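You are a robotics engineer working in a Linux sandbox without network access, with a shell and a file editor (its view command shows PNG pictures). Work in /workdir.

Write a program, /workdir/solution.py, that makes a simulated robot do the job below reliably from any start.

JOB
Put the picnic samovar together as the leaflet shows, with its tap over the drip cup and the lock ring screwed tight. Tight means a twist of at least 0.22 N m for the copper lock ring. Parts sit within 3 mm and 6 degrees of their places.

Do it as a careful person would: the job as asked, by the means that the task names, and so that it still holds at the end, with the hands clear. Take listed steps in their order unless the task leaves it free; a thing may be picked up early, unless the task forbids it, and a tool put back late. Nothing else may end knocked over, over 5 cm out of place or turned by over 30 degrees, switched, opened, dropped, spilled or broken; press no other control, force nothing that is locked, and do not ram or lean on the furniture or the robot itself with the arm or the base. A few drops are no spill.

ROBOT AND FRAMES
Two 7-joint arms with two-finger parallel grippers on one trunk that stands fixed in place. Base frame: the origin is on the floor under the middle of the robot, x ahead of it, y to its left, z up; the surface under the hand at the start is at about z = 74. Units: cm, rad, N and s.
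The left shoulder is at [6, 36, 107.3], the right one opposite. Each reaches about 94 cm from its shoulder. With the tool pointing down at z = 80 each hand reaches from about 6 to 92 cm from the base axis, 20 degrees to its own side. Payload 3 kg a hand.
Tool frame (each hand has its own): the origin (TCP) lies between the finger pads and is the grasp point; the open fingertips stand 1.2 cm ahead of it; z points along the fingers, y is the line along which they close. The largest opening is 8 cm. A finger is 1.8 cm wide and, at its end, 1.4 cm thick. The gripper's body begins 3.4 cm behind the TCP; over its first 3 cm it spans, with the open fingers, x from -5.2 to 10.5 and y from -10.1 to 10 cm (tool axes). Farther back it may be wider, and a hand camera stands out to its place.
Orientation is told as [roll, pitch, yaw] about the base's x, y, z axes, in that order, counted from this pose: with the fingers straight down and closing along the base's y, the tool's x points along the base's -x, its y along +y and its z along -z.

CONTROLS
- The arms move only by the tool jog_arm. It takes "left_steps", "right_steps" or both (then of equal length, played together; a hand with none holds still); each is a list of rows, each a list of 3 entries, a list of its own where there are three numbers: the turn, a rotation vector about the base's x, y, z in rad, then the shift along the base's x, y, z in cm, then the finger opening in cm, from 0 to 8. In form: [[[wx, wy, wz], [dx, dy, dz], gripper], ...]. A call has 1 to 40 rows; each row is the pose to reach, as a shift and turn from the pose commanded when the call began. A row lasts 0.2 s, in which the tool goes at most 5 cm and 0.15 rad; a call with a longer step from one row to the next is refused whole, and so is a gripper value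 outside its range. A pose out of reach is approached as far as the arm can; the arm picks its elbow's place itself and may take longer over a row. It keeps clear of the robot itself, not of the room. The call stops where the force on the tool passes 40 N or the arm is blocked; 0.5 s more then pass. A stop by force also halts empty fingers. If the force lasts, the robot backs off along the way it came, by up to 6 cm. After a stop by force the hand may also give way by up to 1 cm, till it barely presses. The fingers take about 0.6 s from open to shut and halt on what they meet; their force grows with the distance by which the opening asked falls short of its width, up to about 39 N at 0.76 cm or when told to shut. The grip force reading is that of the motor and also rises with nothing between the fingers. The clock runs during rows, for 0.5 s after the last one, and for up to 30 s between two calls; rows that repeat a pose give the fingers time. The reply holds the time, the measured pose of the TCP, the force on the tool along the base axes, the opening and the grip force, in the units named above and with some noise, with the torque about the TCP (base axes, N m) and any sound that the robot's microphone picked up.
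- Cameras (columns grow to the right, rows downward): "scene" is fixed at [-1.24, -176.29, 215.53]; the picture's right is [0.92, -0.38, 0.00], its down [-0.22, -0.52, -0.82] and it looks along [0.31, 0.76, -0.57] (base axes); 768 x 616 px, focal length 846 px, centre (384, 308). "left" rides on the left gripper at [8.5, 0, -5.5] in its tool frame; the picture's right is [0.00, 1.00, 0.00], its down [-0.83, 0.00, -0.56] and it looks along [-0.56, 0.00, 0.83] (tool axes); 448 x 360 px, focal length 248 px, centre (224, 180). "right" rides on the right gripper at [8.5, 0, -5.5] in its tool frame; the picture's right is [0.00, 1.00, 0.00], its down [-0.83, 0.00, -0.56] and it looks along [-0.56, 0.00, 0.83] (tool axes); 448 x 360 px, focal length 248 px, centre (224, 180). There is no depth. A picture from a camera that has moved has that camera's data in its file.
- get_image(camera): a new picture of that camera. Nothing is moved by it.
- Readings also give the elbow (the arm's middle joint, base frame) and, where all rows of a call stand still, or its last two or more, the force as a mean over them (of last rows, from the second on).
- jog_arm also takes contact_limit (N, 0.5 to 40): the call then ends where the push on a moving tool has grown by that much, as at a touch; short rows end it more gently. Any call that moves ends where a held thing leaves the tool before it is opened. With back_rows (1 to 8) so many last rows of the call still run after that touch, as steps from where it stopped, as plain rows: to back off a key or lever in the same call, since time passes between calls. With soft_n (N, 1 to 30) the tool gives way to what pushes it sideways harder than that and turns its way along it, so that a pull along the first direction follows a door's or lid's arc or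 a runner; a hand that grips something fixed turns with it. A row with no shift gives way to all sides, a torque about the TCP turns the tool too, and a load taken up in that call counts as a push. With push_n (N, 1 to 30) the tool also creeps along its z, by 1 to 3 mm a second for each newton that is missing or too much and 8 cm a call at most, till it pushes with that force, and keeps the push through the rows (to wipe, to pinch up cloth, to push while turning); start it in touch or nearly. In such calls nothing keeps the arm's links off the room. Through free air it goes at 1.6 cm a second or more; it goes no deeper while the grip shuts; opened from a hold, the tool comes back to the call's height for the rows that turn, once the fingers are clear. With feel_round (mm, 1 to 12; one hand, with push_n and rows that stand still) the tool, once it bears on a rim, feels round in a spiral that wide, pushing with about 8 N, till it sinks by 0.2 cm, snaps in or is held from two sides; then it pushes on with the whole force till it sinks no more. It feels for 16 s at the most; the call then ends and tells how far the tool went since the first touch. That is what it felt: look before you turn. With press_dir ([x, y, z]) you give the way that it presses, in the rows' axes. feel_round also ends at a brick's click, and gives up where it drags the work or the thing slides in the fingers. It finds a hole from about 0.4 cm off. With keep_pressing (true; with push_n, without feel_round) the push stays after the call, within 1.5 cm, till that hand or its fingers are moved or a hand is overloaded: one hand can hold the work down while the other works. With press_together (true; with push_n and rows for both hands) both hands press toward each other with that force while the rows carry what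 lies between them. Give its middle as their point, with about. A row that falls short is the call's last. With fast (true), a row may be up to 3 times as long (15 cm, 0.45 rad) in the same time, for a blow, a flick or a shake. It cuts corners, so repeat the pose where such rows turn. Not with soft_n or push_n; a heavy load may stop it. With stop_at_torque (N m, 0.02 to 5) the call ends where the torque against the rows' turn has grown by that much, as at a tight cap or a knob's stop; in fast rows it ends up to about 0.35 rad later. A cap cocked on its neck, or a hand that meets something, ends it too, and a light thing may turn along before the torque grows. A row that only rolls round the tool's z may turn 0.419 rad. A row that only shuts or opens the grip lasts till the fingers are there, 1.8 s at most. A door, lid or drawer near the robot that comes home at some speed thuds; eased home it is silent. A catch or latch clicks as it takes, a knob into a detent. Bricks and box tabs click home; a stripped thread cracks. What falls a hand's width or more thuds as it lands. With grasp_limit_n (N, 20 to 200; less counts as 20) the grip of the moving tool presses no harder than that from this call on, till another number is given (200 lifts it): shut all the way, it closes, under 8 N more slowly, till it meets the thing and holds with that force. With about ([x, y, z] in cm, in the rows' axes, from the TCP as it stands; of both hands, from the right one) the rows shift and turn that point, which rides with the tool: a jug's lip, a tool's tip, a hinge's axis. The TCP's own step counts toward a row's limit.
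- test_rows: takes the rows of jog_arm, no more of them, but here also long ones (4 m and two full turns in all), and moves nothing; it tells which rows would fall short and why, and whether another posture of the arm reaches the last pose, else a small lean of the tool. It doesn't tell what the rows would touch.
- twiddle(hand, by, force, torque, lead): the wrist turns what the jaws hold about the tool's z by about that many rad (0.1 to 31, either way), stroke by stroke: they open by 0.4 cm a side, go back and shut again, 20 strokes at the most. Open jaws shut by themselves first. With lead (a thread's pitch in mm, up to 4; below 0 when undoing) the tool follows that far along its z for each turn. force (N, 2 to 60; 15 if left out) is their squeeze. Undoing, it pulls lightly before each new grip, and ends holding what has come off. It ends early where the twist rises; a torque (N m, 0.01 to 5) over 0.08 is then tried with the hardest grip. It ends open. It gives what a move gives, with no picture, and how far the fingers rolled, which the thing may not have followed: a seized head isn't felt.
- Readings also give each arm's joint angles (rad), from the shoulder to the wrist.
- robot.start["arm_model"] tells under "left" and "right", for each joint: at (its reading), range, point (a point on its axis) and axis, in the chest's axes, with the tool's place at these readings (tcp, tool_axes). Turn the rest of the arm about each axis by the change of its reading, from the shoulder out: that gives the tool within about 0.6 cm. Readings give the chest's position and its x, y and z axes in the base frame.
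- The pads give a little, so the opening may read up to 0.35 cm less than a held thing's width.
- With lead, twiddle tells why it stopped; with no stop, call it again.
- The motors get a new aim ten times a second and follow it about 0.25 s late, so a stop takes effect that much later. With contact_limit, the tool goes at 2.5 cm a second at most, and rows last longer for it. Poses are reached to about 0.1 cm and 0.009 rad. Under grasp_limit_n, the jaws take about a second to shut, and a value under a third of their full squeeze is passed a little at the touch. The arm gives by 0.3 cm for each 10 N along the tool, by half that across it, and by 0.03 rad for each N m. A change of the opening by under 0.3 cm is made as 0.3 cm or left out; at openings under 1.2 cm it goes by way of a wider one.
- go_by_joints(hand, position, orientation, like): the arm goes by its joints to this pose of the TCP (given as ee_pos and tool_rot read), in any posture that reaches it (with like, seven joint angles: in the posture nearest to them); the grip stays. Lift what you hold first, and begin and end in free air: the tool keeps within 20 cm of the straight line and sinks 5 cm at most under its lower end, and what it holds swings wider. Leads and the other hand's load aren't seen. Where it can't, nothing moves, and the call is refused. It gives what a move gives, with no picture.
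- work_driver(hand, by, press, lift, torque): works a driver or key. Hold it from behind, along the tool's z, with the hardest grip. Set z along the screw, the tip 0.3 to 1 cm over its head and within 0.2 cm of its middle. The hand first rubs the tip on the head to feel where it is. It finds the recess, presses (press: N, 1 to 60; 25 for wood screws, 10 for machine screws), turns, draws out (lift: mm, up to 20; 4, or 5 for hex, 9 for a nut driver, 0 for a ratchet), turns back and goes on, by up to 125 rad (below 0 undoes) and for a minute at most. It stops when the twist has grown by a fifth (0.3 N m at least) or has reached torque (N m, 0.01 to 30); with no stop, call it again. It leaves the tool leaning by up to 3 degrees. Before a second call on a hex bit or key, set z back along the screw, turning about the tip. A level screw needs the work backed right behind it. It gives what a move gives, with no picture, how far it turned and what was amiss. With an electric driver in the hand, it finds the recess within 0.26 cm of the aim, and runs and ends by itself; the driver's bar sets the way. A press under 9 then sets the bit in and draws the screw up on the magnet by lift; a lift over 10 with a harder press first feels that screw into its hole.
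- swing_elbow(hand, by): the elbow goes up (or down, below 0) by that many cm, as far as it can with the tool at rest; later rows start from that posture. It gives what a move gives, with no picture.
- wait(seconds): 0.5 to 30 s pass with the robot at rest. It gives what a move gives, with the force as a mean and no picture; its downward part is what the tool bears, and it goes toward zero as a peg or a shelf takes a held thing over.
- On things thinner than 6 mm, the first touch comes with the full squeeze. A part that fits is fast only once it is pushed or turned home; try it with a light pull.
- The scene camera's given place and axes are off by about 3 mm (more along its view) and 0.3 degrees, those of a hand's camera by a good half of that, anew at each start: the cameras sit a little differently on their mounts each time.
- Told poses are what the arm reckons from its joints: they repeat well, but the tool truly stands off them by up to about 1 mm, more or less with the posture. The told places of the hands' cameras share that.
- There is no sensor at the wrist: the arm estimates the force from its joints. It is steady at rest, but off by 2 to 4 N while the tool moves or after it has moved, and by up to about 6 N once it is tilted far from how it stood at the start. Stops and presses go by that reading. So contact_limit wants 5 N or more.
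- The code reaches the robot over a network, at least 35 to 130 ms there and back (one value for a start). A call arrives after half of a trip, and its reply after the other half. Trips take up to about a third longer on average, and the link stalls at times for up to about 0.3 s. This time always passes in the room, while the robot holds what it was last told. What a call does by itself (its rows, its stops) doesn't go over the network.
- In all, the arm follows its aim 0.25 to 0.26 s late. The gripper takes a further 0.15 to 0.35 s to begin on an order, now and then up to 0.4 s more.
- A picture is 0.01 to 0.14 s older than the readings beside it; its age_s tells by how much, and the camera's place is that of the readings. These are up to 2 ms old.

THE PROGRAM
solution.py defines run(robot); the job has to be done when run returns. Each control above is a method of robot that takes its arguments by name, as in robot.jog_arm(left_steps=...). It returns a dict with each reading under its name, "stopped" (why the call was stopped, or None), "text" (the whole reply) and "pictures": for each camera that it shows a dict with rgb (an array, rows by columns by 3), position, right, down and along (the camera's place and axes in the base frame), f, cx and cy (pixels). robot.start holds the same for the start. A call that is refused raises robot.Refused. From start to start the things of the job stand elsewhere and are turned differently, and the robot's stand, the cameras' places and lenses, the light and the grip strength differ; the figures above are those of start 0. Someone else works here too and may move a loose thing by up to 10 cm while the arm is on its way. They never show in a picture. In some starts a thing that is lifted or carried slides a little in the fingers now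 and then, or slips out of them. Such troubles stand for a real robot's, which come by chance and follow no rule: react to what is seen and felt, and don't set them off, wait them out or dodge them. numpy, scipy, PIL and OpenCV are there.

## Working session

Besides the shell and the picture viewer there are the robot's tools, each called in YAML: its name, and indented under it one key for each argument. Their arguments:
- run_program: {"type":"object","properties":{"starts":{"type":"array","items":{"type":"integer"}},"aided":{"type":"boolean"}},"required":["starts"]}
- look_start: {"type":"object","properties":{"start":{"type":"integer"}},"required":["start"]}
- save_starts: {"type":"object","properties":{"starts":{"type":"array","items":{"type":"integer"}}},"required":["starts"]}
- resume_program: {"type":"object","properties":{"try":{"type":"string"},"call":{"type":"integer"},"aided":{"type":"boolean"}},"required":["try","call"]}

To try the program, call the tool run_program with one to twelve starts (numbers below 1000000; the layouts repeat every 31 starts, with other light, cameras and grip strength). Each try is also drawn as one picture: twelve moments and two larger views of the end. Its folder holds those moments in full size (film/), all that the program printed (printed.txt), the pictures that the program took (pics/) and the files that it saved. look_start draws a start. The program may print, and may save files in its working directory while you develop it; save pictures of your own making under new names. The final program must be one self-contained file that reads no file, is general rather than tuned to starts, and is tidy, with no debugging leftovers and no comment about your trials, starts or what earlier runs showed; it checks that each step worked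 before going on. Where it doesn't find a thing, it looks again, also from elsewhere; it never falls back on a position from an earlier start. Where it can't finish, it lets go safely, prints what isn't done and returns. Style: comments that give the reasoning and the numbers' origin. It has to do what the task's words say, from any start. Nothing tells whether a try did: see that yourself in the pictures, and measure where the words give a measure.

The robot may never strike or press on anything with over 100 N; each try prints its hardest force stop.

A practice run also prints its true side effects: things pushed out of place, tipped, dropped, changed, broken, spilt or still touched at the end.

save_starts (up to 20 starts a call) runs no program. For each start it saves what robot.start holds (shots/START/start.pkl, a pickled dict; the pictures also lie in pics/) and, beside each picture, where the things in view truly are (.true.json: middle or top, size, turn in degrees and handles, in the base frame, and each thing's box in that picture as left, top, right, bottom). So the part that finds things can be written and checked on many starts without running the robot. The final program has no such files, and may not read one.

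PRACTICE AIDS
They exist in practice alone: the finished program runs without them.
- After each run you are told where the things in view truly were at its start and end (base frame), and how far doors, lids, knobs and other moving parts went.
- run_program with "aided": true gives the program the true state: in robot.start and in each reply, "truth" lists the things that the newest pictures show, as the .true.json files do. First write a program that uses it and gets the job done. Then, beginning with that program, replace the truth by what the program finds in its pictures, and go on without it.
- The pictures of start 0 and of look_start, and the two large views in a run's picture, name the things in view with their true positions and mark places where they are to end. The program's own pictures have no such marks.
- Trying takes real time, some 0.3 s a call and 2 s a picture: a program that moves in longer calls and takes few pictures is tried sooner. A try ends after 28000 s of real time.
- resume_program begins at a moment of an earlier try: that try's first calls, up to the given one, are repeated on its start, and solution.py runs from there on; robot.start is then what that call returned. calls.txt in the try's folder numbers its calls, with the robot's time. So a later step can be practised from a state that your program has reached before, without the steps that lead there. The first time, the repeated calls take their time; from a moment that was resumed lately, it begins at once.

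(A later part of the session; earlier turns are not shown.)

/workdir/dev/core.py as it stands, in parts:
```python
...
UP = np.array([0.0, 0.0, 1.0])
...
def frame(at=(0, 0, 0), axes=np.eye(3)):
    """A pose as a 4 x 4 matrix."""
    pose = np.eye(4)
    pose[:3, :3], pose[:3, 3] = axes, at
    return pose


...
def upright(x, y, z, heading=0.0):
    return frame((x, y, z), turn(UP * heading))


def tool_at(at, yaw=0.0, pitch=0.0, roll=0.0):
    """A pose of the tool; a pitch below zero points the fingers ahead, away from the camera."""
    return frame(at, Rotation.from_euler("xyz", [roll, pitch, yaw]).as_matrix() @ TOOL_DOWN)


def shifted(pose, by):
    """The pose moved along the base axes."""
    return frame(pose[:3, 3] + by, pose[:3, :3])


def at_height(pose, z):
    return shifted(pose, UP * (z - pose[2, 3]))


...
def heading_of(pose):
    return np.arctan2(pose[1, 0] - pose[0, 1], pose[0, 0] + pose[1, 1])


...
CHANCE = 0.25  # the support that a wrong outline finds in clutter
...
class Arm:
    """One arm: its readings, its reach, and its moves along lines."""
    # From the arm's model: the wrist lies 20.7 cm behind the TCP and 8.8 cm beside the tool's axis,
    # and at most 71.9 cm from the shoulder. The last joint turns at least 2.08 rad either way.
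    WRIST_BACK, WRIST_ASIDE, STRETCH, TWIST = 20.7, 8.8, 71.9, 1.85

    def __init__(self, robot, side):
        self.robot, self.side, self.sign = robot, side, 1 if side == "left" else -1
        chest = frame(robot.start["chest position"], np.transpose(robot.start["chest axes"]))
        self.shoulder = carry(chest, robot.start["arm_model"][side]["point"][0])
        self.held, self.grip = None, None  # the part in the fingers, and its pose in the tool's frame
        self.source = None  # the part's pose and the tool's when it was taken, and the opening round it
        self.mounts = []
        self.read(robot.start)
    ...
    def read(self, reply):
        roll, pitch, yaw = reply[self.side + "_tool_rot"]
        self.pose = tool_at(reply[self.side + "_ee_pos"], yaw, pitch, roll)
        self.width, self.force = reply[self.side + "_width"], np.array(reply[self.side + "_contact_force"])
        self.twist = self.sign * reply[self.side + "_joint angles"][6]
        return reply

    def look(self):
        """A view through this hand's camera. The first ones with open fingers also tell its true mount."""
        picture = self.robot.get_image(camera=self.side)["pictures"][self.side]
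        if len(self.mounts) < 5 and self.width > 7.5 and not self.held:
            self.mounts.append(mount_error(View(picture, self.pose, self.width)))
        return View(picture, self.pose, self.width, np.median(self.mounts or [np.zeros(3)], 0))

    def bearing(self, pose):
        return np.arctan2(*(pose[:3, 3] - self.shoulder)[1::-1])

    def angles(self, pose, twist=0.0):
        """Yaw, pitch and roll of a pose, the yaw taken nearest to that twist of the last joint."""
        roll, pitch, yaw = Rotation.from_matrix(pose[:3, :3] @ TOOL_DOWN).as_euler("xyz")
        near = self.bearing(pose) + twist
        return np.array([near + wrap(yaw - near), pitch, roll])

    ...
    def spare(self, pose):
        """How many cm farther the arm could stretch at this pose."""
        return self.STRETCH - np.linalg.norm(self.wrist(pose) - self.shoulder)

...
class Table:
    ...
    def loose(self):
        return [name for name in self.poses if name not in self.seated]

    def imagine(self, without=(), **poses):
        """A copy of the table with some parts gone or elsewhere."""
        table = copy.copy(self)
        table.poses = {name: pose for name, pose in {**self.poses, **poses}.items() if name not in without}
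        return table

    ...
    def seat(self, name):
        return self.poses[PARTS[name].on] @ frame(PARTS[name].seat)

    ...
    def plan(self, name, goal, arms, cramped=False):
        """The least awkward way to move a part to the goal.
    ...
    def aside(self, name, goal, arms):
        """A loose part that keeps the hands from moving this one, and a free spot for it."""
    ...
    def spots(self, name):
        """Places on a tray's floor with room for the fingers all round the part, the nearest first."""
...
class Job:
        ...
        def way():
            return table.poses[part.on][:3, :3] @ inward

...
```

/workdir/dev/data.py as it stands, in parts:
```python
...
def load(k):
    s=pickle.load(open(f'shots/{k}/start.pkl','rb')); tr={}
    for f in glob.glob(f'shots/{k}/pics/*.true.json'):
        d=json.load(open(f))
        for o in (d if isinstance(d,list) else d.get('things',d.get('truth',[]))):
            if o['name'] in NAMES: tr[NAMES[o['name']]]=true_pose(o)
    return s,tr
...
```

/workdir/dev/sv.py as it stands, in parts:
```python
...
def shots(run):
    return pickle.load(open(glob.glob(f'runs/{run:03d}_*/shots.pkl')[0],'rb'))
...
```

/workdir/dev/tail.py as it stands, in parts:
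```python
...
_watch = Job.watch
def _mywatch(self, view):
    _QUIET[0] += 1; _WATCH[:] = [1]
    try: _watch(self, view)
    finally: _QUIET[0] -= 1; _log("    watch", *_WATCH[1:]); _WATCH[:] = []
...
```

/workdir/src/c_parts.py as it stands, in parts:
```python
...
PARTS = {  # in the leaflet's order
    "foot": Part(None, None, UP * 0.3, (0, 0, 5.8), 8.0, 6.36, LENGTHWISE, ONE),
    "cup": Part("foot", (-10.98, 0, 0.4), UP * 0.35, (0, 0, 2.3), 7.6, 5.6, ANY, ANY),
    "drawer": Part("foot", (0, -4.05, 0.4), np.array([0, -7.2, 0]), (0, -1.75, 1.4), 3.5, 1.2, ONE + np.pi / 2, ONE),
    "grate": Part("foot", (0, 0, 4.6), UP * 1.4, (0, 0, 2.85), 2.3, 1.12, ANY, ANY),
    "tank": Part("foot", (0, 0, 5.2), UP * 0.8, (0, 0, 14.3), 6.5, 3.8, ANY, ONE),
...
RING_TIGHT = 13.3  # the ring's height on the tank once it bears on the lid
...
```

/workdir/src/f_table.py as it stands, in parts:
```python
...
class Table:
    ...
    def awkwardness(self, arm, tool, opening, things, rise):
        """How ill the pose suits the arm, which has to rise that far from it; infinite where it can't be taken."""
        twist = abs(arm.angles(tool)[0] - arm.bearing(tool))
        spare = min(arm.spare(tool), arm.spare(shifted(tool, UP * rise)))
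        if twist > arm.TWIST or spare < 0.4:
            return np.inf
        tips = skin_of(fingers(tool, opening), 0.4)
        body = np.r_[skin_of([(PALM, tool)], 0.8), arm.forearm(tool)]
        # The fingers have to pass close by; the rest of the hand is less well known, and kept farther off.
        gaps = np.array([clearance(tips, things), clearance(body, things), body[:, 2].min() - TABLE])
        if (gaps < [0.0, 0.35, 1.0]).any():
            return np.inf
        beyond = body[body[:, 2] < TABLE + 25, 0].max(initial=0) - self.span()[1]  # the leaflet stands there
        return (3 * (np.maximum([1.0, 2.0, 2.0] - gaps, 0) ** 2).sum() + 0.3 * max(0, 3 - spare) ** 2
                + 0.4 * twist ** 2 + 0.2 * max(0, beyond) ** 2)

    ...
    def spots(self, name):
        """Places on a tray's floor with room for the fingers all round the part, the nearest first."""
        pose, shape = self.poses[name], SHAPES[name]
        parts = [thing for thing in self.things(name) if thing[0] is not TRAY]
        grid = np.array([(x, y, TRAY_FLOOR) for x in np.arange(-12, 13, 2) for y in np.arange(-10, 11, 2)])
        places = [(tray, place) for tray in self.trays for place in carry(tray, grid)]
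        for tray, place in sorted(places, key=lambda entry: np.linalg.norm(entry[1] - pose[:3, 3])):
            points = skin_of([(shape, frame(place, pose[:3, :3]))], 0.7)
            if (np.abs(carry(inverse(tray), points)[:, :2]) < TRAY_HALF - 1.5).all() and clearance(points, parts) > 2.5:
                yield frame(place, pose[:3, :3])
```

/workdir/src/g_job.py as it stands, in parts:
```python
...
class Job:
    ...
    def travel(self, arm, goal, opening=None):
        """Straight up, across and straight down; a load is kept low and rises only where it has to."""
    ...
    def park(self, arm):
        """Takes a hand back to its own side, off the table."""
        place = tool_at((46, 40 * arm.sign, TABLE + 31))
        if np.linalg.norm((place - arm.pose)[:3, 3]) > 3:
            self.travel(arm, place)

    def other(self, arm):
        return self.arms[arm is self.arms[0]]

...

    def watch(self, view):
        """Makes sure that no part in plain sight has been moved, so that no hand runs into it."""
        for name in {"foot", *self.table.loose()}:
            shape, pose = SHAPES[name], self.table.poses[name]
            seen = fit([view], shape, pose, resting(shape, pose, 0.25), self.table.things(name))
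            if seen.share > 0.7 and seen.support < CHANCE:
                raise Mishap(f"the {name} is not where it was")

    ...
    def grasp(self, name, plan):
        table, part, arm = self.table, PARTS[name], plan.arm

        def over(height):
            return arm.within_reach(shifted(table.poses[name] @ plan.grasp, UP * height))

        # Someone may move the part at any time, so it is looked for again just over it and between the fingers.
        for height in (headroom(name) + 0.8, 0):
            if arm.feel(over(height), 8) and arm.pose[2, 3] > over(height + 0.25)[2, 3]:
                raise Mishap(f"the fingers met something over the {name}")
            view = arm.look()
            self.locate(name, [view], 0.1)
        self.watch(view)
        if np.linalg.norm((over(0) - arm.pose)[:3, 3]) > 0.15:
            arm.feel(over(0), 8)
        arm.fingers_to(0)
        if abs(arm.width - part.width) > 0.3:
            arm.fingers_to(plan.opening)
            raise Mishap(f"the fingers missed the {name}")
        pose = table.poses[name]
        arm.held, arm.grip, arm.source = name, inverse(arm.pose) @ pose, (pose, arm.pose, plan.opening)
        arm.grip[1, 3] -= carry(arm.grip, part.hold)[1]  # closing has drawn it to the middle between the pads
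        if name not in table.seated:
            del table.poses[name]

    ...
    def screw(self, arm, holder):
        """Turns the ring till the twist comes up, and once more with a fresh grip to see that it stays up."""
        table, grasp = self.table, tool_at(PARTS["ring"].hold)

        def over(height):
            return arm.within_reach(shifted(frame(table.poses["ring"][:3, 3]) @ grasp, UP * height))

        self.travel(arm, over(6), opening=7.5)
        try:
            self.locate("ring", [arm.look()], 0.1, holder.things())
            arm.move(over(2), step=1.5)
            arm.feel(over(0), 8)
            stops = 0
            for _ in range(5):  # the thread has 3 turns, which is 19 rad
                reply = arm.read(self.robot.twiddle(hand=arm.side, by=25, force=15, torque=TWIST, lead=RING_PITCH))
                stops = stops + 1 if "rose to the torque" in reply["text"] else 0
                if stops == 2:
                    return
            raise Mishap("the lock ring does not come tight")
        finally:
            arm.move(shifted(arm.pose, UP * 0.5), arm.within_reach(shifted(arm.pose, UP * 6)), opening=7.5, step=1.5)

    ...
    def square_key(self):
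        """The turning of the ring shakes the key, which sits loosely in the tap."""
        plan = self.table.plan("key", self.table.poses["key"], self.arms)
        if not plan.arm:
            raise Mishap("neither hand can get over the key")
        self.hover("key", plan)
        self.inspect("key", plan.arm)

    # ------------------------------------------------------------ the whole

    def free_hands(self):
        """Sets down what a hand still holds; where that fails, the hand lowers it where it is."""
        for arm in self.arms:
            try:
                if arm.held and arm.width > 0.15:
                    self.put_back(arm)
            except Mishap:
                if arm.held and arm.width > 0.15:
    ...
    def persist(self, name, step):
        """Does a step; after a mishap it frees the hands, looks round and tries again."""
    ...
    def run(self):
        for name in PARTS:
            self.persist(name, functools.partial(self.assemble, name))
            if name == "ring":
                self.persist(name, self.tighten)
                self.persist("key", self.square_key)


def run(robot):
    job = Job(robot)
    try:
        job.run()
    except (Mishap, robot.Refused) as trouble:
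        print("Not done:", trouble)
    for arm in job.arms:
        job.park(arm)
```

```bash
cd /workdir && cat dev/taside.py dev/tail.py dev/build.sh dev/lg.sh dev/tplan.py dev/tstay.py; ls dev runs
```

```text
from sv import *
S=pickle.load(open('runs/015_start1/shots.pkl','rb')); s=S[-1]
class R:
    def __init__(s,st): s.start=st
job=Job(R(load(1)[0])); T=job.table; T.poses=s['poses']; T.trays=s['trays']; T.stands=s['stands']; T.seated=s['seated']
t=time.time(); print(T.plan('drawer',T.seat('drawer'),job.arms).cost,T.plan('drawer',T.seat('drawer'),job.arms,True).cost,time.time()-t)
o,sp=T.aside('drawer',T.seat('drawer'),job.arms); print(o,sp[:3,3],T.poses[o][:3,3],time.time()-t)
print(T.plan('key',T.poses['key'],job.arms)[::2])


# ======== development instrumentation (not part of the final program)
import pickle, time, traceback
np.set_printoptions(suppress=True, precision=2, linewidth=220)
_LOG = open("log.txt", "w"); _SHOTS = []; _TRUTH = {}; _T0 = time.time(); _ST = {"t": 0, "n": 0}
_NAMES={'samovar foot':'foot','ash drawer':'drawer','samovar tank':'tank','iron grate':'grate','samovar ring lid':'lid','tap key':'key','brass drip cup':'cup','samovar crown':'crown','blue china cover':'cover','blue china pot':'pot','copper lock ring':'ring'}
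_OFF={'foot':(4.18,0),'drawer':(0,-1.87),'tank':(2.87,0),'pot':(0,-0.2)}
def _log(*a): print(f"[{_ST['n']:3d} {_ST['t']:5.0f}]", *a, file=_LOG, flush=True)
def _truth(r):
    for o in r.get("truth") or []:
        if o["name"] in _NAMES:
            n=_NAMES[o["name"]]; _TRUTH[n]=(upright(o['centre'][0],o['centre'][1],o['foot_top_z'][0],np.radians(o['yaw']+90))@frame((*_OFF.get(n,(0,0)),0)),o['tilt'],_ST['n'])
def _p(pose): return f"{pose[:3,3]} h{np.degrees(heading_of(pose)):.1f} t{np.degrees(tilt_of(pose)):.1f}"
class _Robot:
    def __init__(s, r): s._r = r; s.start = r.start; s.Refused = r.Refused
    def __getattr__(s, k):
        f = getattr(s._r, k)
        def call(**kw):
            r = f(**kw); _ST["n"] += 1; _ST["t"] = r.get("time", _ST["t"]); _truth(r)
            if k != "get_image":
                h = kw.get("hand") or ("left" if "left_steps" in kw else "right")
                extra = [l for l in r["text"].split("\n") if l and not l.startswith(("left", "right", "chest", "time", "stopped"))]
                _log(" ", k[:4], h[0], len(kw.get(h + "_steps", [])), {a: b for a, b in kw.items() if "steps" not in a and a != "hand"} or "", r[h + "_ee_pos"], r[h + "_tool_rot"], "F", r[h + "_contact_force"], "w", r[h + "_width"], r[h + "_gripper_force"], (r["stopped"] or "")[:150], str(extra or "")[:400])
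            return r
        return call
_look = Arm.look
def _mylook(self):
    got = {}; real = self.robot
    class Tap:
        def get_image(_, **kw): got["r"] = real.get_image(**kw); return got["r"]
    self.robot = Tap(); v = _look(self); self.robot = real
    v.index = len(_SHOTS)
    _SHOTS.append(dict(picture=got["r"]["pictures"][self.side], cam=self.side, tool=self.pose.copy(), width=self.width, mount=np.median(self.mounts or [np.zeros(3)], 0), held=self.held, grip=None if self.grip is None else self.grip.copy(), poses={k: p.copy() for k, p in _JOB[0].table.poses.items()}, trays=list(_JOB[0].table.trays), stands=list(_JOB[0].table.stands), seated=list(_JOB[0].table.seated), truth={n: t for n, t in _TRUTH.items() if t[2] == _ST["n"]}, call=_ST["n"], fits=[]))
    _log("  look", v.index, self.side); return v
Arm.look = _mylook
_fit = fit; _QUIET = [0]; _WATCH = []
def fit(views, shape, expected, spread, others=(), about=None):
    seen = _fit(views, shape, expected, spread, others, about)
    if _WATCH and seen.share > 0.5: _WATCH.append(f"{next(n for n, s in SHAPES.items() if s is shape)}:{seen.support:.2f}/{seen.share:.1f}")
    if not _QUIET[0]:
        n = next((n for n, s in SHAPES.items() if s is shape), "tray" if shape is TRAY else "key" if shape is KEY_IN_STAND else "stack")
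        t = _TRUTH.get(n); e = f"ERR {seen.pose[:3,3]-t[0][:3,3]} h{np.degrees(wrap(heading_of(seen.pose)-heading_of(t[0])))*(not shape.round):.1f} tt{t[1]}" if t and t[2] >= _ST["n"] - 1 else ""
        _log(f"    fit {n}{'*' if about is not None else ''} {[v.index for v in views]} s{spread[0]} sup {seen.support:.2f} sh {seen.share:.2f} n{seen.length} {_p(seen.pose)} d{(seen.pose-expected)[:3,3]}", e)
        _SHOTS[views[-1].index]["fits"].append((n, seen.pose, seen.support))
    return seen
def _quiet(f):
    def g(*a, **k):
        _QUIET[0] += 1
        try: r = f(*a, **k)
        finally: _QUIET[0] -= 1
        if f.__name__ == "search" and r[0] > 0.3: _log("    search", next((n for n, s in SHAPES.items() if s is a[1]), "?"), a[0].index, f"{r[0]:.2f}", _p(r[1]))
        return r
    return g
search = _quiet(search); righted = _quiet(righted)
def _wrap(cls, name, show=None):
    f = getattr(cls, name)
    def g(self, *a, **k):
        if not show: _log(name.upper(), *[x if isinstance(x, str) else getattr(x, "side", "") for x in a])
        try: r = f(self, *a, **k)
        except Mishap as e: _log("MISHAP in", name, e); raise
        if show: _log(name.upper(), show(a, r))
        return r
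    setattr(cls, name, g)
for _n in "survey grasp put let_go put_back hold_tank free_tank tighten shift square_key".split(): _wrap(Job, _n)
_wrap(Job, "misfit", lambda a, r: f"{a[0]} {r[0]:.2f} tilt {np.degrees(r[1]):.1f} askew {np.degrees(r[2]):.1f}")
_watch = Job.watch
def _mywatch(self, view):
    _QUIET[0] += 1; _WATCH[:] = [1]
    try: _watch(self, view)
    finally: _QUIET[0] -= 1; _log("    watch", *_WATCH[1:]); _WATCH[:] = []
Job.watch = _mywatch
_plan = Table.plan
def _myplan(self, name, seat, arms, **k):
    r = _plan(self, name, seat, arms, **k)
    if self is _JOB[0].table and r[1]: _log(f"PLAN {name} cost {r[0]:.1f} {r[1].side} grasp {r[1].angles(self.poses[name]@r[2])} spin {heading_of(r.spin):.2f} {k}")
    return r
Table.plan = _myplan
_wrap(Table, "aside", lambda a, r: r[0] + _p(r[1]))
_wrap(Table, "site", lambda a, r: _p(r))
_JOB = [None]; _init = Job.__init__
def _myinit(self, robot): _JOB[0] = self; _init(self, robot)
Job.__init__ = _myinit
_run = run
def run(robot):
    _truth(robot.start)
    try: _run(_Robot(robot))
    except Exception: traceback.print_exc(file=_LOG); print(traceback.format_exc()[-600:])
    _log("END", round(time.time() - _T0), "s real"); pickle.dump(_SHOTS, open("shots.pkl", "wb")); print("calls", _ST["n"], "time", _ST["t"], "pictures", len(_SHOTS))
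#!/bin/bash
cd /workdir; cat src/*.py > dev/core.py
if [ "$1" = final ]; then cp dev/core.py solution.py; else cat dev/core.py dev/tail.py > solution.py; fi
python3 -m pyflakes dev/core.py 2>/dev/null; python3 -c "import ast;ast.parse(open('solution.py').read())"
#!/bin/bash
# lg.sh run start from to [width]
grep -v search runs/$(printf %03d $1)_start$2/log.txt | awk -v a=$3 -v b=$4 '{n=substr($0,2,3)+0; if(n>=a&&n<=b)print}' | sed -e 's/stopped in row \([0-9]*\) ([a-z]* hand): the force on the tool changed by as much as was asked/TOUCH \1/' -e "s/'contact_limit': /cl/" -e 's/  */ /g' | cut -c1-${5:-170}
from data import *
class R:
    def __init__(s,st): s.start=st
for k in eval(sys.argv[1]):
    s,tr=load(k); s2,tr2=load(k+31); tr={**tr2,**tr}
    if len(tr)<13: print(k,'incomplete',len(tr)); continue
    t0=time.time(); job=Job(R(s)); T=job.table; T.trays=[tr['trayL'],tr['trayR']]; T.stands=[tr['key']]; T.poses={n:tr[n] for n in PARTS}
    site=T.site(job.arms); out=[f"foot {tr['foot'][:2,3]} {np.degrees(heading_of(tr['foot'])):.0f} -> {site[:2,3]} {np.degrees(heading_of(site)):.0f} |"]
    for n in PARTS:
        seat=site if n=='foot' else T.seat(n)
        try:
            c,arm,g,spin=T.plan(n,seat,job.arms); assert arm; a=arm.angles(T.poses[n]@g); b=arm.angles(seat@spin@g)
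            out.append(f"{n[:3]} {arm.side[0]} {c:.0f} {a[1]:.2f}".replace('-0.00','0').replace('0.00','0'))
        except AssertionError as e: out.append(f"{n} FAIL")
        T.poses[n]=seat; T.seated.append(n)
        if n=='ring': c,a,b,g=T.plan_twist(job.arms); out.append(f'TW {a.side[0]} {c:.0f}')
    print(k,round(time.time()-t0),' '.join(out),flush=True)
from data import *
class R:
    def __init__(s,st): s.start=st
for k in eval(sys.argv[1]):
    s,tr=load(k); s2,tr2=load(k+31); tr={**tr2,**tr}
    job=Job(R(s)); T=job.table; T.trays=[tr['trayL'],tr['trayR']]; T.stands=[tr['key']]; T.poses={n:tr[n] for n in PARTS}
    foot=tr['foot']; drawer = frame(np.add(PARTS["drawer"].seat, PARTS["drawer"].entry))
    room = skin_of([(SHAPES["foot"], np.eye(4)), (SHAPES["drawer"], drawer)], 0.7)
    c=clearance(carry(foot,room),T.things('foot'))
    out=[]
    for n in PARTS:
        seat=foot if n=='foot' else T.seat(n)
        cst,arm,g,spin=T.plan(n,seat,job.arms)
        out.append(f"{n[:3]} {arm.side[0]} {cst:.0f} {arm.angles(T.poses[n]@g)[1]:.2f}".replace('-0.00','0').replace('0.00','0') if arm else n+' FAIL')
        T.poses[n]=seat
        if n=='ring': cs,a,b,g=T.plan_twist(job.arms); out.append(f'TW {a.side[0]} {cs:.0f}')
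    print(k,foot[:2,3],f"{np.degrees(heading_of(foot)):.0f} room {c:.1f}",' '.join(out),flush=True)
dev:
a.png
b.png
ba.py
build.sh
c.png
cal005.pkl
calib_feat.py
core.py
data.py
exp_lib.py
fit.pkl
fitdims.py
lg.sh
lib0.py
mont.py
pads.py
rect.py
sh.py
sv.py
t.py
tail.py
taside.py
tkey.py
tplan.py
tsearch.py
tstay.py

runs:
002_start8
003_start0
004_start0
005_start0
006_start0
007_start0
008_start0
009_start0
010_start0
011_start0
013_start0
014_start0
015_start1
015_start2
015_start3
015_start4
```

```bash
cd /workdir && sh dev/build.sh && cat > dev/t.py <<'E'
from sv import *
S=pickle.load(open('runs/015_start1/shots.pkl','rb')); s=S[-1]
class R:
    def __init__(s,st): s.start=st
job=Job(R(load(1)[0])); T=job.table; T.poses=s['poses']; T.trays=s['trays']; T.stands=s['stands']; T.seated=s['seated']
print(T.seated, {n:(p[:3,3].round(1),round(np.degrees(heading_of(p)))) for n,p in T.poses.items()})
for n in PARTS:
    if n not in T.seated and PARTS[n].on in T.poses:
        t=time.time(); p=T.plan(n,T.seat(n),job.arms); print(n,p.cost,time.time()-t)
g=upright(*PARTS['drawer'].hold,np.pi/2)@tool_at(0,0,0)
for a in job.arms:
    tool=T.poses['drawer']@g
    print(a.side,a.angles(tool),a.bearing(tool),a.spare(tool))
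E
python3 dev/t.py; python3 dev/taside.py; cat dev/sv.py dev/data.py
```

```text
['foot', 'cup'] {'lid': (array([ 84.3, -46.3,  74.6]), 0), 'tank': (array([79.1, 23.4, 74.6]), 1), 'ring': (array([62.2, 26.1, 74.6]), 0), 'grate': (array([72.3, 10.8, 74.6]), 0), 'cover': (array([ 66.1, -50.2,  74.6]), 0), 'key': (array([63.3, 10.6, 74.6]), -178), 'crown': (array([ 74.7, -49.6,  74.6]), 0), 'foot': (array([73.8, -4.7, 74. ]), -12), 'cup': (array([63.1, -2.5, 74.4]), -12), 'drawer': (array([ 68.3, -44.7,  74.6]), 7), 'pot': (array([ 77.1, -35. ,  74.6]), 8)}
drawer inf 0.0020728111267089844
grate 3.325062802818646 0.7500741481781006
tank 1.0710128170492534 0.21341896057128906
key 4.652823401989296 0.14930272102355957
lid inf 0.30829858779907227
ring 2.1745738433391972 0.2938847541809082
crown inf 0.39429283142089844
pot 0.3598928122337027 0.07901406288146973
cover 0.5715110337150975 0.13234806060791016
left [ 1.7 -0.  -0. ] -0.9216099539335932 -23.363278015605516
right [ 1.7 -0.  -0. ] -0.16502547381873475 16.236837595869225
inf inf 0.003809690475463867
from data import *
import glob
def shots(run):
    return pickle.load(open(glob.glob(f'runs/{run:03d}_*/shots.pkl')[0],'rb'))
def vw(s):
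    v=View(s['picture'],s['tool'],s['width'],s['mount']); v.raw=s['picture']['rgb']; return v
def show(run,idx,out='dev/a.png',size=(620,480),names=None,truth=False,crop=False):
    S=shots(run); ims=[]
    for i in idx:
        s=S[i]; v=vw(s); P=dict(s['poses'])
        if s['held']: P[s['held']]=s['tool']@s['grip']
        for n,p,_ in s['fits']:
            if n in SHAPES: P[n]=p
        if truth: P.update({n:t[0] for n,t in s['truth'].items()})
        th=[(SHAPES[n],p) for n,p in P.items() if names is None or n in names]
        im=overlay(v,th,size=size,crop=crop,others=[(SHAPES[n],p) for n,p in P.items() if names is not None and n not in names]) if th else cv2.resize(v.raw,None,fx=size[0]/448,fy=size[0]/448)[::-1,::-1].copy()
        cv2.putText(im,f'{i} c{s["call"]}',(4,16),0,0.5,(255,255,0),1); ims.append(im)
    return ims
import sys; sys.path.append('dev')
import pickle,numpy as np,cv2,json,glob,time
from core import *
from mont import mont
np.set_printoptions(suppress=True,precision=2,linewidth=200)
STARTS=list(range(20))+list(range(31,51))
NAMES={'samovar foot':'foot','ash drawer':'drawer','samovar tank':'tank','iron grate':'grate','samovar ring lid':'lid','tap key':'key','brass drip cup':'cup','samovar crown':'crown','blue china cover':'cover','blue china pot':'pot','copper lock ring':'ring','samovar tank tray':'trayL','china teapot tray':'trayR'}
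OFF={'foot':(4.18,0),'drawer':(0,-1.87),'tank':(2.87,0),'pot':(0,-0.2)}
def true_pose(o):
    n=NAMES[o['name']]; T=upright(o['centre'][0],o['centre'][1],o['foot_top_z'][0],np.radians(o['yaw']+90)); return T@frame((*OFF.get(n,(0,0)),0))
def load(k):
    s=pickle.load(open(f'shots/{k}/start.pkl','rb')); tr={}
    for f in glob.glob(f'shots/{k}/pics/*.true.json'):
        d=json.load(open(f))
        for o in (d if isinstance(d,list) else d.get('things',d.get('truth',[]))):
            if o['name'] in NAMES: tr[NAMES[o['name']]]=true_pose(o)
    return s,tr
def tool_of(s,h): return frame(s[h+'_ee_pos'],Rotation.from_euler('xyz',s[h+'_tool_rot']).as_matrix()@TOOL_DOWN)
def view(s,h,mount=np.zeros(3)):
    v=View(s['pictures'][h],tool_of(s,h),s[h+'_width'],mount); v.raw=s['pictures'][h]['rgb']; return v
def overlay(v,things,k=3,pad=12,size=None,crop=True,others=()):
    uv=[];fl=[]
    for sh,pose in things:
        p,w,pr=sh.edges(carry(inverse(pose),v.eye)); X=carry(pose,p); ok=v.unhidden(X,[t for t in [*things,*others] if t[1] is not pose]); uv.append(v.project(X)[0][ok]); fl.append(pr[ok])
    uv=np.concatenate(uv); fl=np.concatenate(fl)
    lo,hi=np.array([0,0]),v.size
    if crop and len(uv): lo=np.maximum(uv.min(0)-pad,0).astype(int); hi=np.minimum(uv.max(0)+pad,v.size).astype(int)
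    if size: k=min(size[0]/(hi-lo)[0],size[1]/(hi-lo)[1])
    im=cv2.resize(v.raw[lo[1]:hi[1],lo[0]:hi[0]],None,fx=k,fy=k,interpolation=cv2.INTER_CUBIC); im=(255*(im/255.)**0.75).astype(np.uint8)
    for q,f in zip((uv-lo+0.5)*k-0.5,fl): cv2.circle(im,(int(round(q[0])),int(round(q[1]))),1 if k>2.5 else 0,(255,0,0) if f else (0,255,0),-1)
    return im[::-1,::-1].copy()Traceback (most recent call last):
  File "/workdir/dev/taside.py", line 7, in <module>
    o,sp=T.aside('drawer',T.seat('drawer'),job.arms); print(o,sp[:3,3],T.poses[o][:3,3],time.time()-t)
         ~~~~~~~^^^^^^^^^^^^^^^^^^^^^^^^^^^^^^^^^^^^
  File "/workdir/dev/core.py", line 1055, in aside
    raise Mishap(f"neither hand can take the {name} where it lies")
core.Mishap: neither hand can take the drawer where it lies
```

```bash
cd /workdir && cat > dev/t.py <<'E'
from sv import *
s=load(1)[0]
for h in ('left','right'):
    m=s['arm_model'][h]; print(h, m['range'], m['at'])
E
python3 dev/t.py; grep -h "PLAN drawer" runs/01[45]*/log.txt | cut -c1-150; grep -n "joint" runs/015_start3/calls.txt | head -3; head -c 600 runs/015_start3/calls.txt
```

```text
left [[-2.86234, 2.86234], [-1.72788, 1.72788], [-2.86234, 2.86234], [0.10472, 3.03687], [-2.86234, 2.86234], [-0.57596, 3.12414], [-3.64774, 2.07694]] [0.21817, 0.02601, 0.09896, 2.2321, -0.00262, 0.88349, 0.31695]
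right [[-2.86234, 2.86234], [-1.72788, 1.72788], [-2.86234, 2.86234], [0.10472, 3.03687], [-2.86234, 2.86234], [-0.57596, 3.12414], [-3.64774, 2.07694]] [0.13352, -0.06981, 0.08849, 2.21186, 0.00436, 0.99711, 0.21904]
[ 53   102] PLAN drawer cost 9.6 right grasp [ 1.63 -0.2  -0.  ] spin 0.00
[ 73   135] PLAN drawer cost 12.7 right grasp [ 1.67 -0.3  -0.  ] spin 0.00
[ 54   103] PLAN drawer cost 9.9 right grasp [ 1.71 -0.2  -0.  ] spin 0.00
[ 53    98] PLAN drawer cost 9.7 right grasp [ 1.57 -0.2  -0.  ] spin 0.00
[ 54   107] PLAN drawer cost 9.7 right grasp [ 1.54 -0.2  -0.  ] spin 0.00
1 1.2 s jog_arm
2 2.1 s jog_arm
3 2.2 s get_image
4 3.6 s jog_arm
5 4.5 s jog_arm
6 4.6 s get_image
7 6.2 s jog_arm
8 7.1 s jog_arm
9 9.3 s jog_arm
10 10.3 s jog_arm
11 10.3 s get_image
12 43.1 s jog_arm
13 44.0 s jog_arm
14 47.7 s jog_arm
15 48.6 s jog_arm
16 48.6 s get_image
17 51.3 s jog_arm
18 51.4 s get_image
19 53.2 s jog_arm
20 53.3 s get_image
21 55.0 s jog_arm
22 56.1 s jog_arm
23 58.6 s jog_arm
24 59.7 s jog_arm
25 61.6 s jog_arm
26 63.1 s jog_arm
27 64.7 s jog_arm
28 66.0 s jog_arm
29 68.6 s jog_arm
30 69.5 s jog_arm
31 69.6 s get_image
32 73.2 s jog_arm
33 74.1 s jog_arm
34 75.9 s 
```

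```bash
cd /workdir && python3 - <<'E'
import re
p='src/e_arm.py'; s=open(p).read()
s=s.replace("""    # and at most 71.9 cm from the shoulder. The last joint turns at least 2.08 rad either way.
    WRIST_BACK, WRIST_ASIDE, STRETCH, TWIST = 20.7, 8.8, 71.9, 1.85
""","""    # and at most 71.9 cm from the shoulder. The last joint's range is -3.65 to 2.08 rad; TWIST keeps inside it.
    WRIST_BACK, WRIST_ASIDE, STRETCH, TWIST = 20.7, 8.8, 71.9, (-2.6, 1.85)
""")
open(p,'w').write(s)
p='src/f_table.py'; s=open(p).read()
s=s.replace("""        twist = abs(arm.angles(tool)[0] - arm.bearing(tool))
""","""        twist = arm.sign * (arm.angles(tool)[0] - arm.bearing(tool))
""")
s=s.replace("if twist > arm.TWIST or spare < 0.4:","if not arm.TWIST[0] < twist < arm.TWIST[1] or spare < 0.4:")
open(p,'w').write(s)
E
sh dev/build.sh; python3 dev/taside.py
```

```text
11.563017516171428 6.827300189346394 0.1576230525970459Traceback (most recent call last):
  File "/workdir/dev/taside.py", line 7, in <module>
    o,sp=T.aside('drawer',T.seat('drawer'),job.arms); print(o,sp[:3,3],T.poses[o][:3,3],time.time()-t)
         ~~~~~~~^^^^^^^^^^^^^^^^^^^^^^^^^^^^^^^^^^^^
  File "/workdir/dev/core.py", line 1055, in aside
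    raise Mishap(f"neither hand can take the {name} where it lies")
core.Mishap: neither hand can take the drawer where it lies
```

```bash
cd /workdir && python3 - <<'E'
p='src/g_job.py'; s=open(p).read()
s=s.replace("""                stops = stops + 1 if "rose to the torque" in reply["text"] else 0
""","""                sunk = arm.pose[2, 3] - grasp[2, 3]  # the tool follows the thread down
                table.poses["ring"] = at_height(table.poses["ring"], max(sunk, table.poses["tank"][2, 3] + RING_TIGHT))
                stops = stops + 1 if "rose to the torque" in reply["text"] else 0
""")
s=s.replace("""    # ------------------------------------------------------------ the whole
""","""    def review(self):
        \"\"\"A last look at the whole samovar, from where the hand is well clear of it.\"\"\"
        table = self.table
        arm = self.arms[int(table.poses["foot"][1, 3] < 0)]
        self.park(self.other(arm))
        self.travel(arm, table.poses["foot"] @ tool_at((-25, 0, 28), pitch=-0.5), opening=8)
        self.watch(arm.look(), PARTS, 0.25)

    # ------------------------------------------------------------ the whole
""")
s=s.replace("""    def watch(self, view):
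        \"\"\"Makes sure that no part in plain sight has been moved, so that no hand runs into it.\"\"\"
        for name in {"foot", *self.table.loose()}:
""","""    def watch(self, view, names, share):
        \"\"\"Makes sure that those of the parts have not been moved of which that share is in sight.\"\"\"
        for name in names:
""")
s=s.replace("if seen.share > 0.7 and seen.support < CHANCE:","if seen.share > share and seen.support < CHANCE:")
s=s.replace("        self.watch(view)\n","        self.watch(view, {\"foot\", *table.loose()}, 0.7)\n")
s=s.replace("""                self.persist("key", self.square_key)
""","""                self.persist("key", self.square_key)
        self.review()
""")
s=s.replace("""        print("Not done:", trouble)
    for arm in job.arms:
        job.park(arm)""","""        print("Not done:", trouble)
        with contextlib.suppress(Mishap, robot.Refused):
            job.free_hands()
            for arm in job.arms:
                job.park(arm)
""")
open(p,'w').write(s)
p='dev/tail.py'; s=open(p).read()
s=s.replace("def _mywatch(self, view):","def _mywatch(self, view, *a):").replace("try: _watch(self, view)","try: _watch(self, view, *a)").replace("seen.share > 0.5: _WATCH","seen.share > 0.2: _WATCH")
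s=s.replace('shift square_key"','shift square_key review"')
open(p,'w').write(s)
E
sh dev/build.sh; cat > dev/t.py <<'E'
from sv import *
S=pickle.load(open('runs/015_start1/shots.pkl','rb')); s=S[-1]
class R:
    def __init__(s,st): s.start=st
job=Job(R(load(1)[0])); T=job.table; T.poses=s['poses']; T.trays=s['trays']; T.stands=s['stands']; T.seated=s['seated']
T.poses['cover']=shifted(T.poses['drawer']@frame((3.0,-3.0,0)),0*UP)
t=time.time(); print(T.plan('drawer',T.seat('drawer'),job.arms).cost,T.plan('drawer',T.seat('drawer'),job.arms,True).cost,time.time()-t)
o,sp=T.aside('drawer',T.seat('drawer'),job.arms); print(o,sp[:3,3],T.poses[o][:3,3],time.time()-t)
E
python3 dev/t.py
```

```text
inf inf 0.08813333511352539
cover [66.6  17.34 74.6 ] [ 71.69 -47.31  74.6 ] 2.7876975536346436
```

```bash
cd /workdir && cat >> dev/t.py <<'E'
print([t[:3,3] for t in T.trays],[np.degrees(heading_of(t)) for t in T.trays])
for sp in itertools.islice(T.spots('cover'),10): print(sp[:3,3], T.plan('cover',sp,job.arms,True).cost, T.imagine(cover=sp).plan('drawer',T.seat('drawer'),job.arms).cost)
E
python3 dev/t.py
```

```text
inf inf 0.08468842506408691
cover [66.6  17.34 74.6 ] [ 71.69 -47.31  74.6 ] 3.001110315322876
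[array([ 74.29, -41.28,  74.  ]), array([72.56, 19.44, 74.  ])] [np.float64(-171.8925032038773), np.float64(0.9784535727141487)]
[80.7  11.58 74.6 ] inf 11.563017516171428
[82.7  11.61 74.6 ] inf 11.563017516171428
[80.67 13.58 74.6 ] inf 11.563017516171428
[82.67 13.61 74.6 ] inf 11.563017516171428
[66.6  17.34 74.6 ] 9.149077193723556 11.563017516171428
[64.6 17.3 74.6] 7.704974296784304 11.563017516171428
[62.6  17.27 74.6 ] 6.390749219327845 11.563017516171428
```

```bash
cd /workdir && sed -i 's/clearance(points, parts) > 2.5:/clearance(points, parts) > 1.8:/' src/f_table.py && sh dev/build.sh && python3 dev/t.py | head -3
```

```text
inf inf 0.0796346664428711
cover [ 63.26 -34.77  74.6 ] [ 71.69 -47.31  74.6 ] 0.9415993690490723
[array([ 74.29, -41.28,  74.  ]), array([72.56, 19.44, 74.  ])] [np.float64(-171.8925032038773), np.float64(0.9784535727141487)]
```

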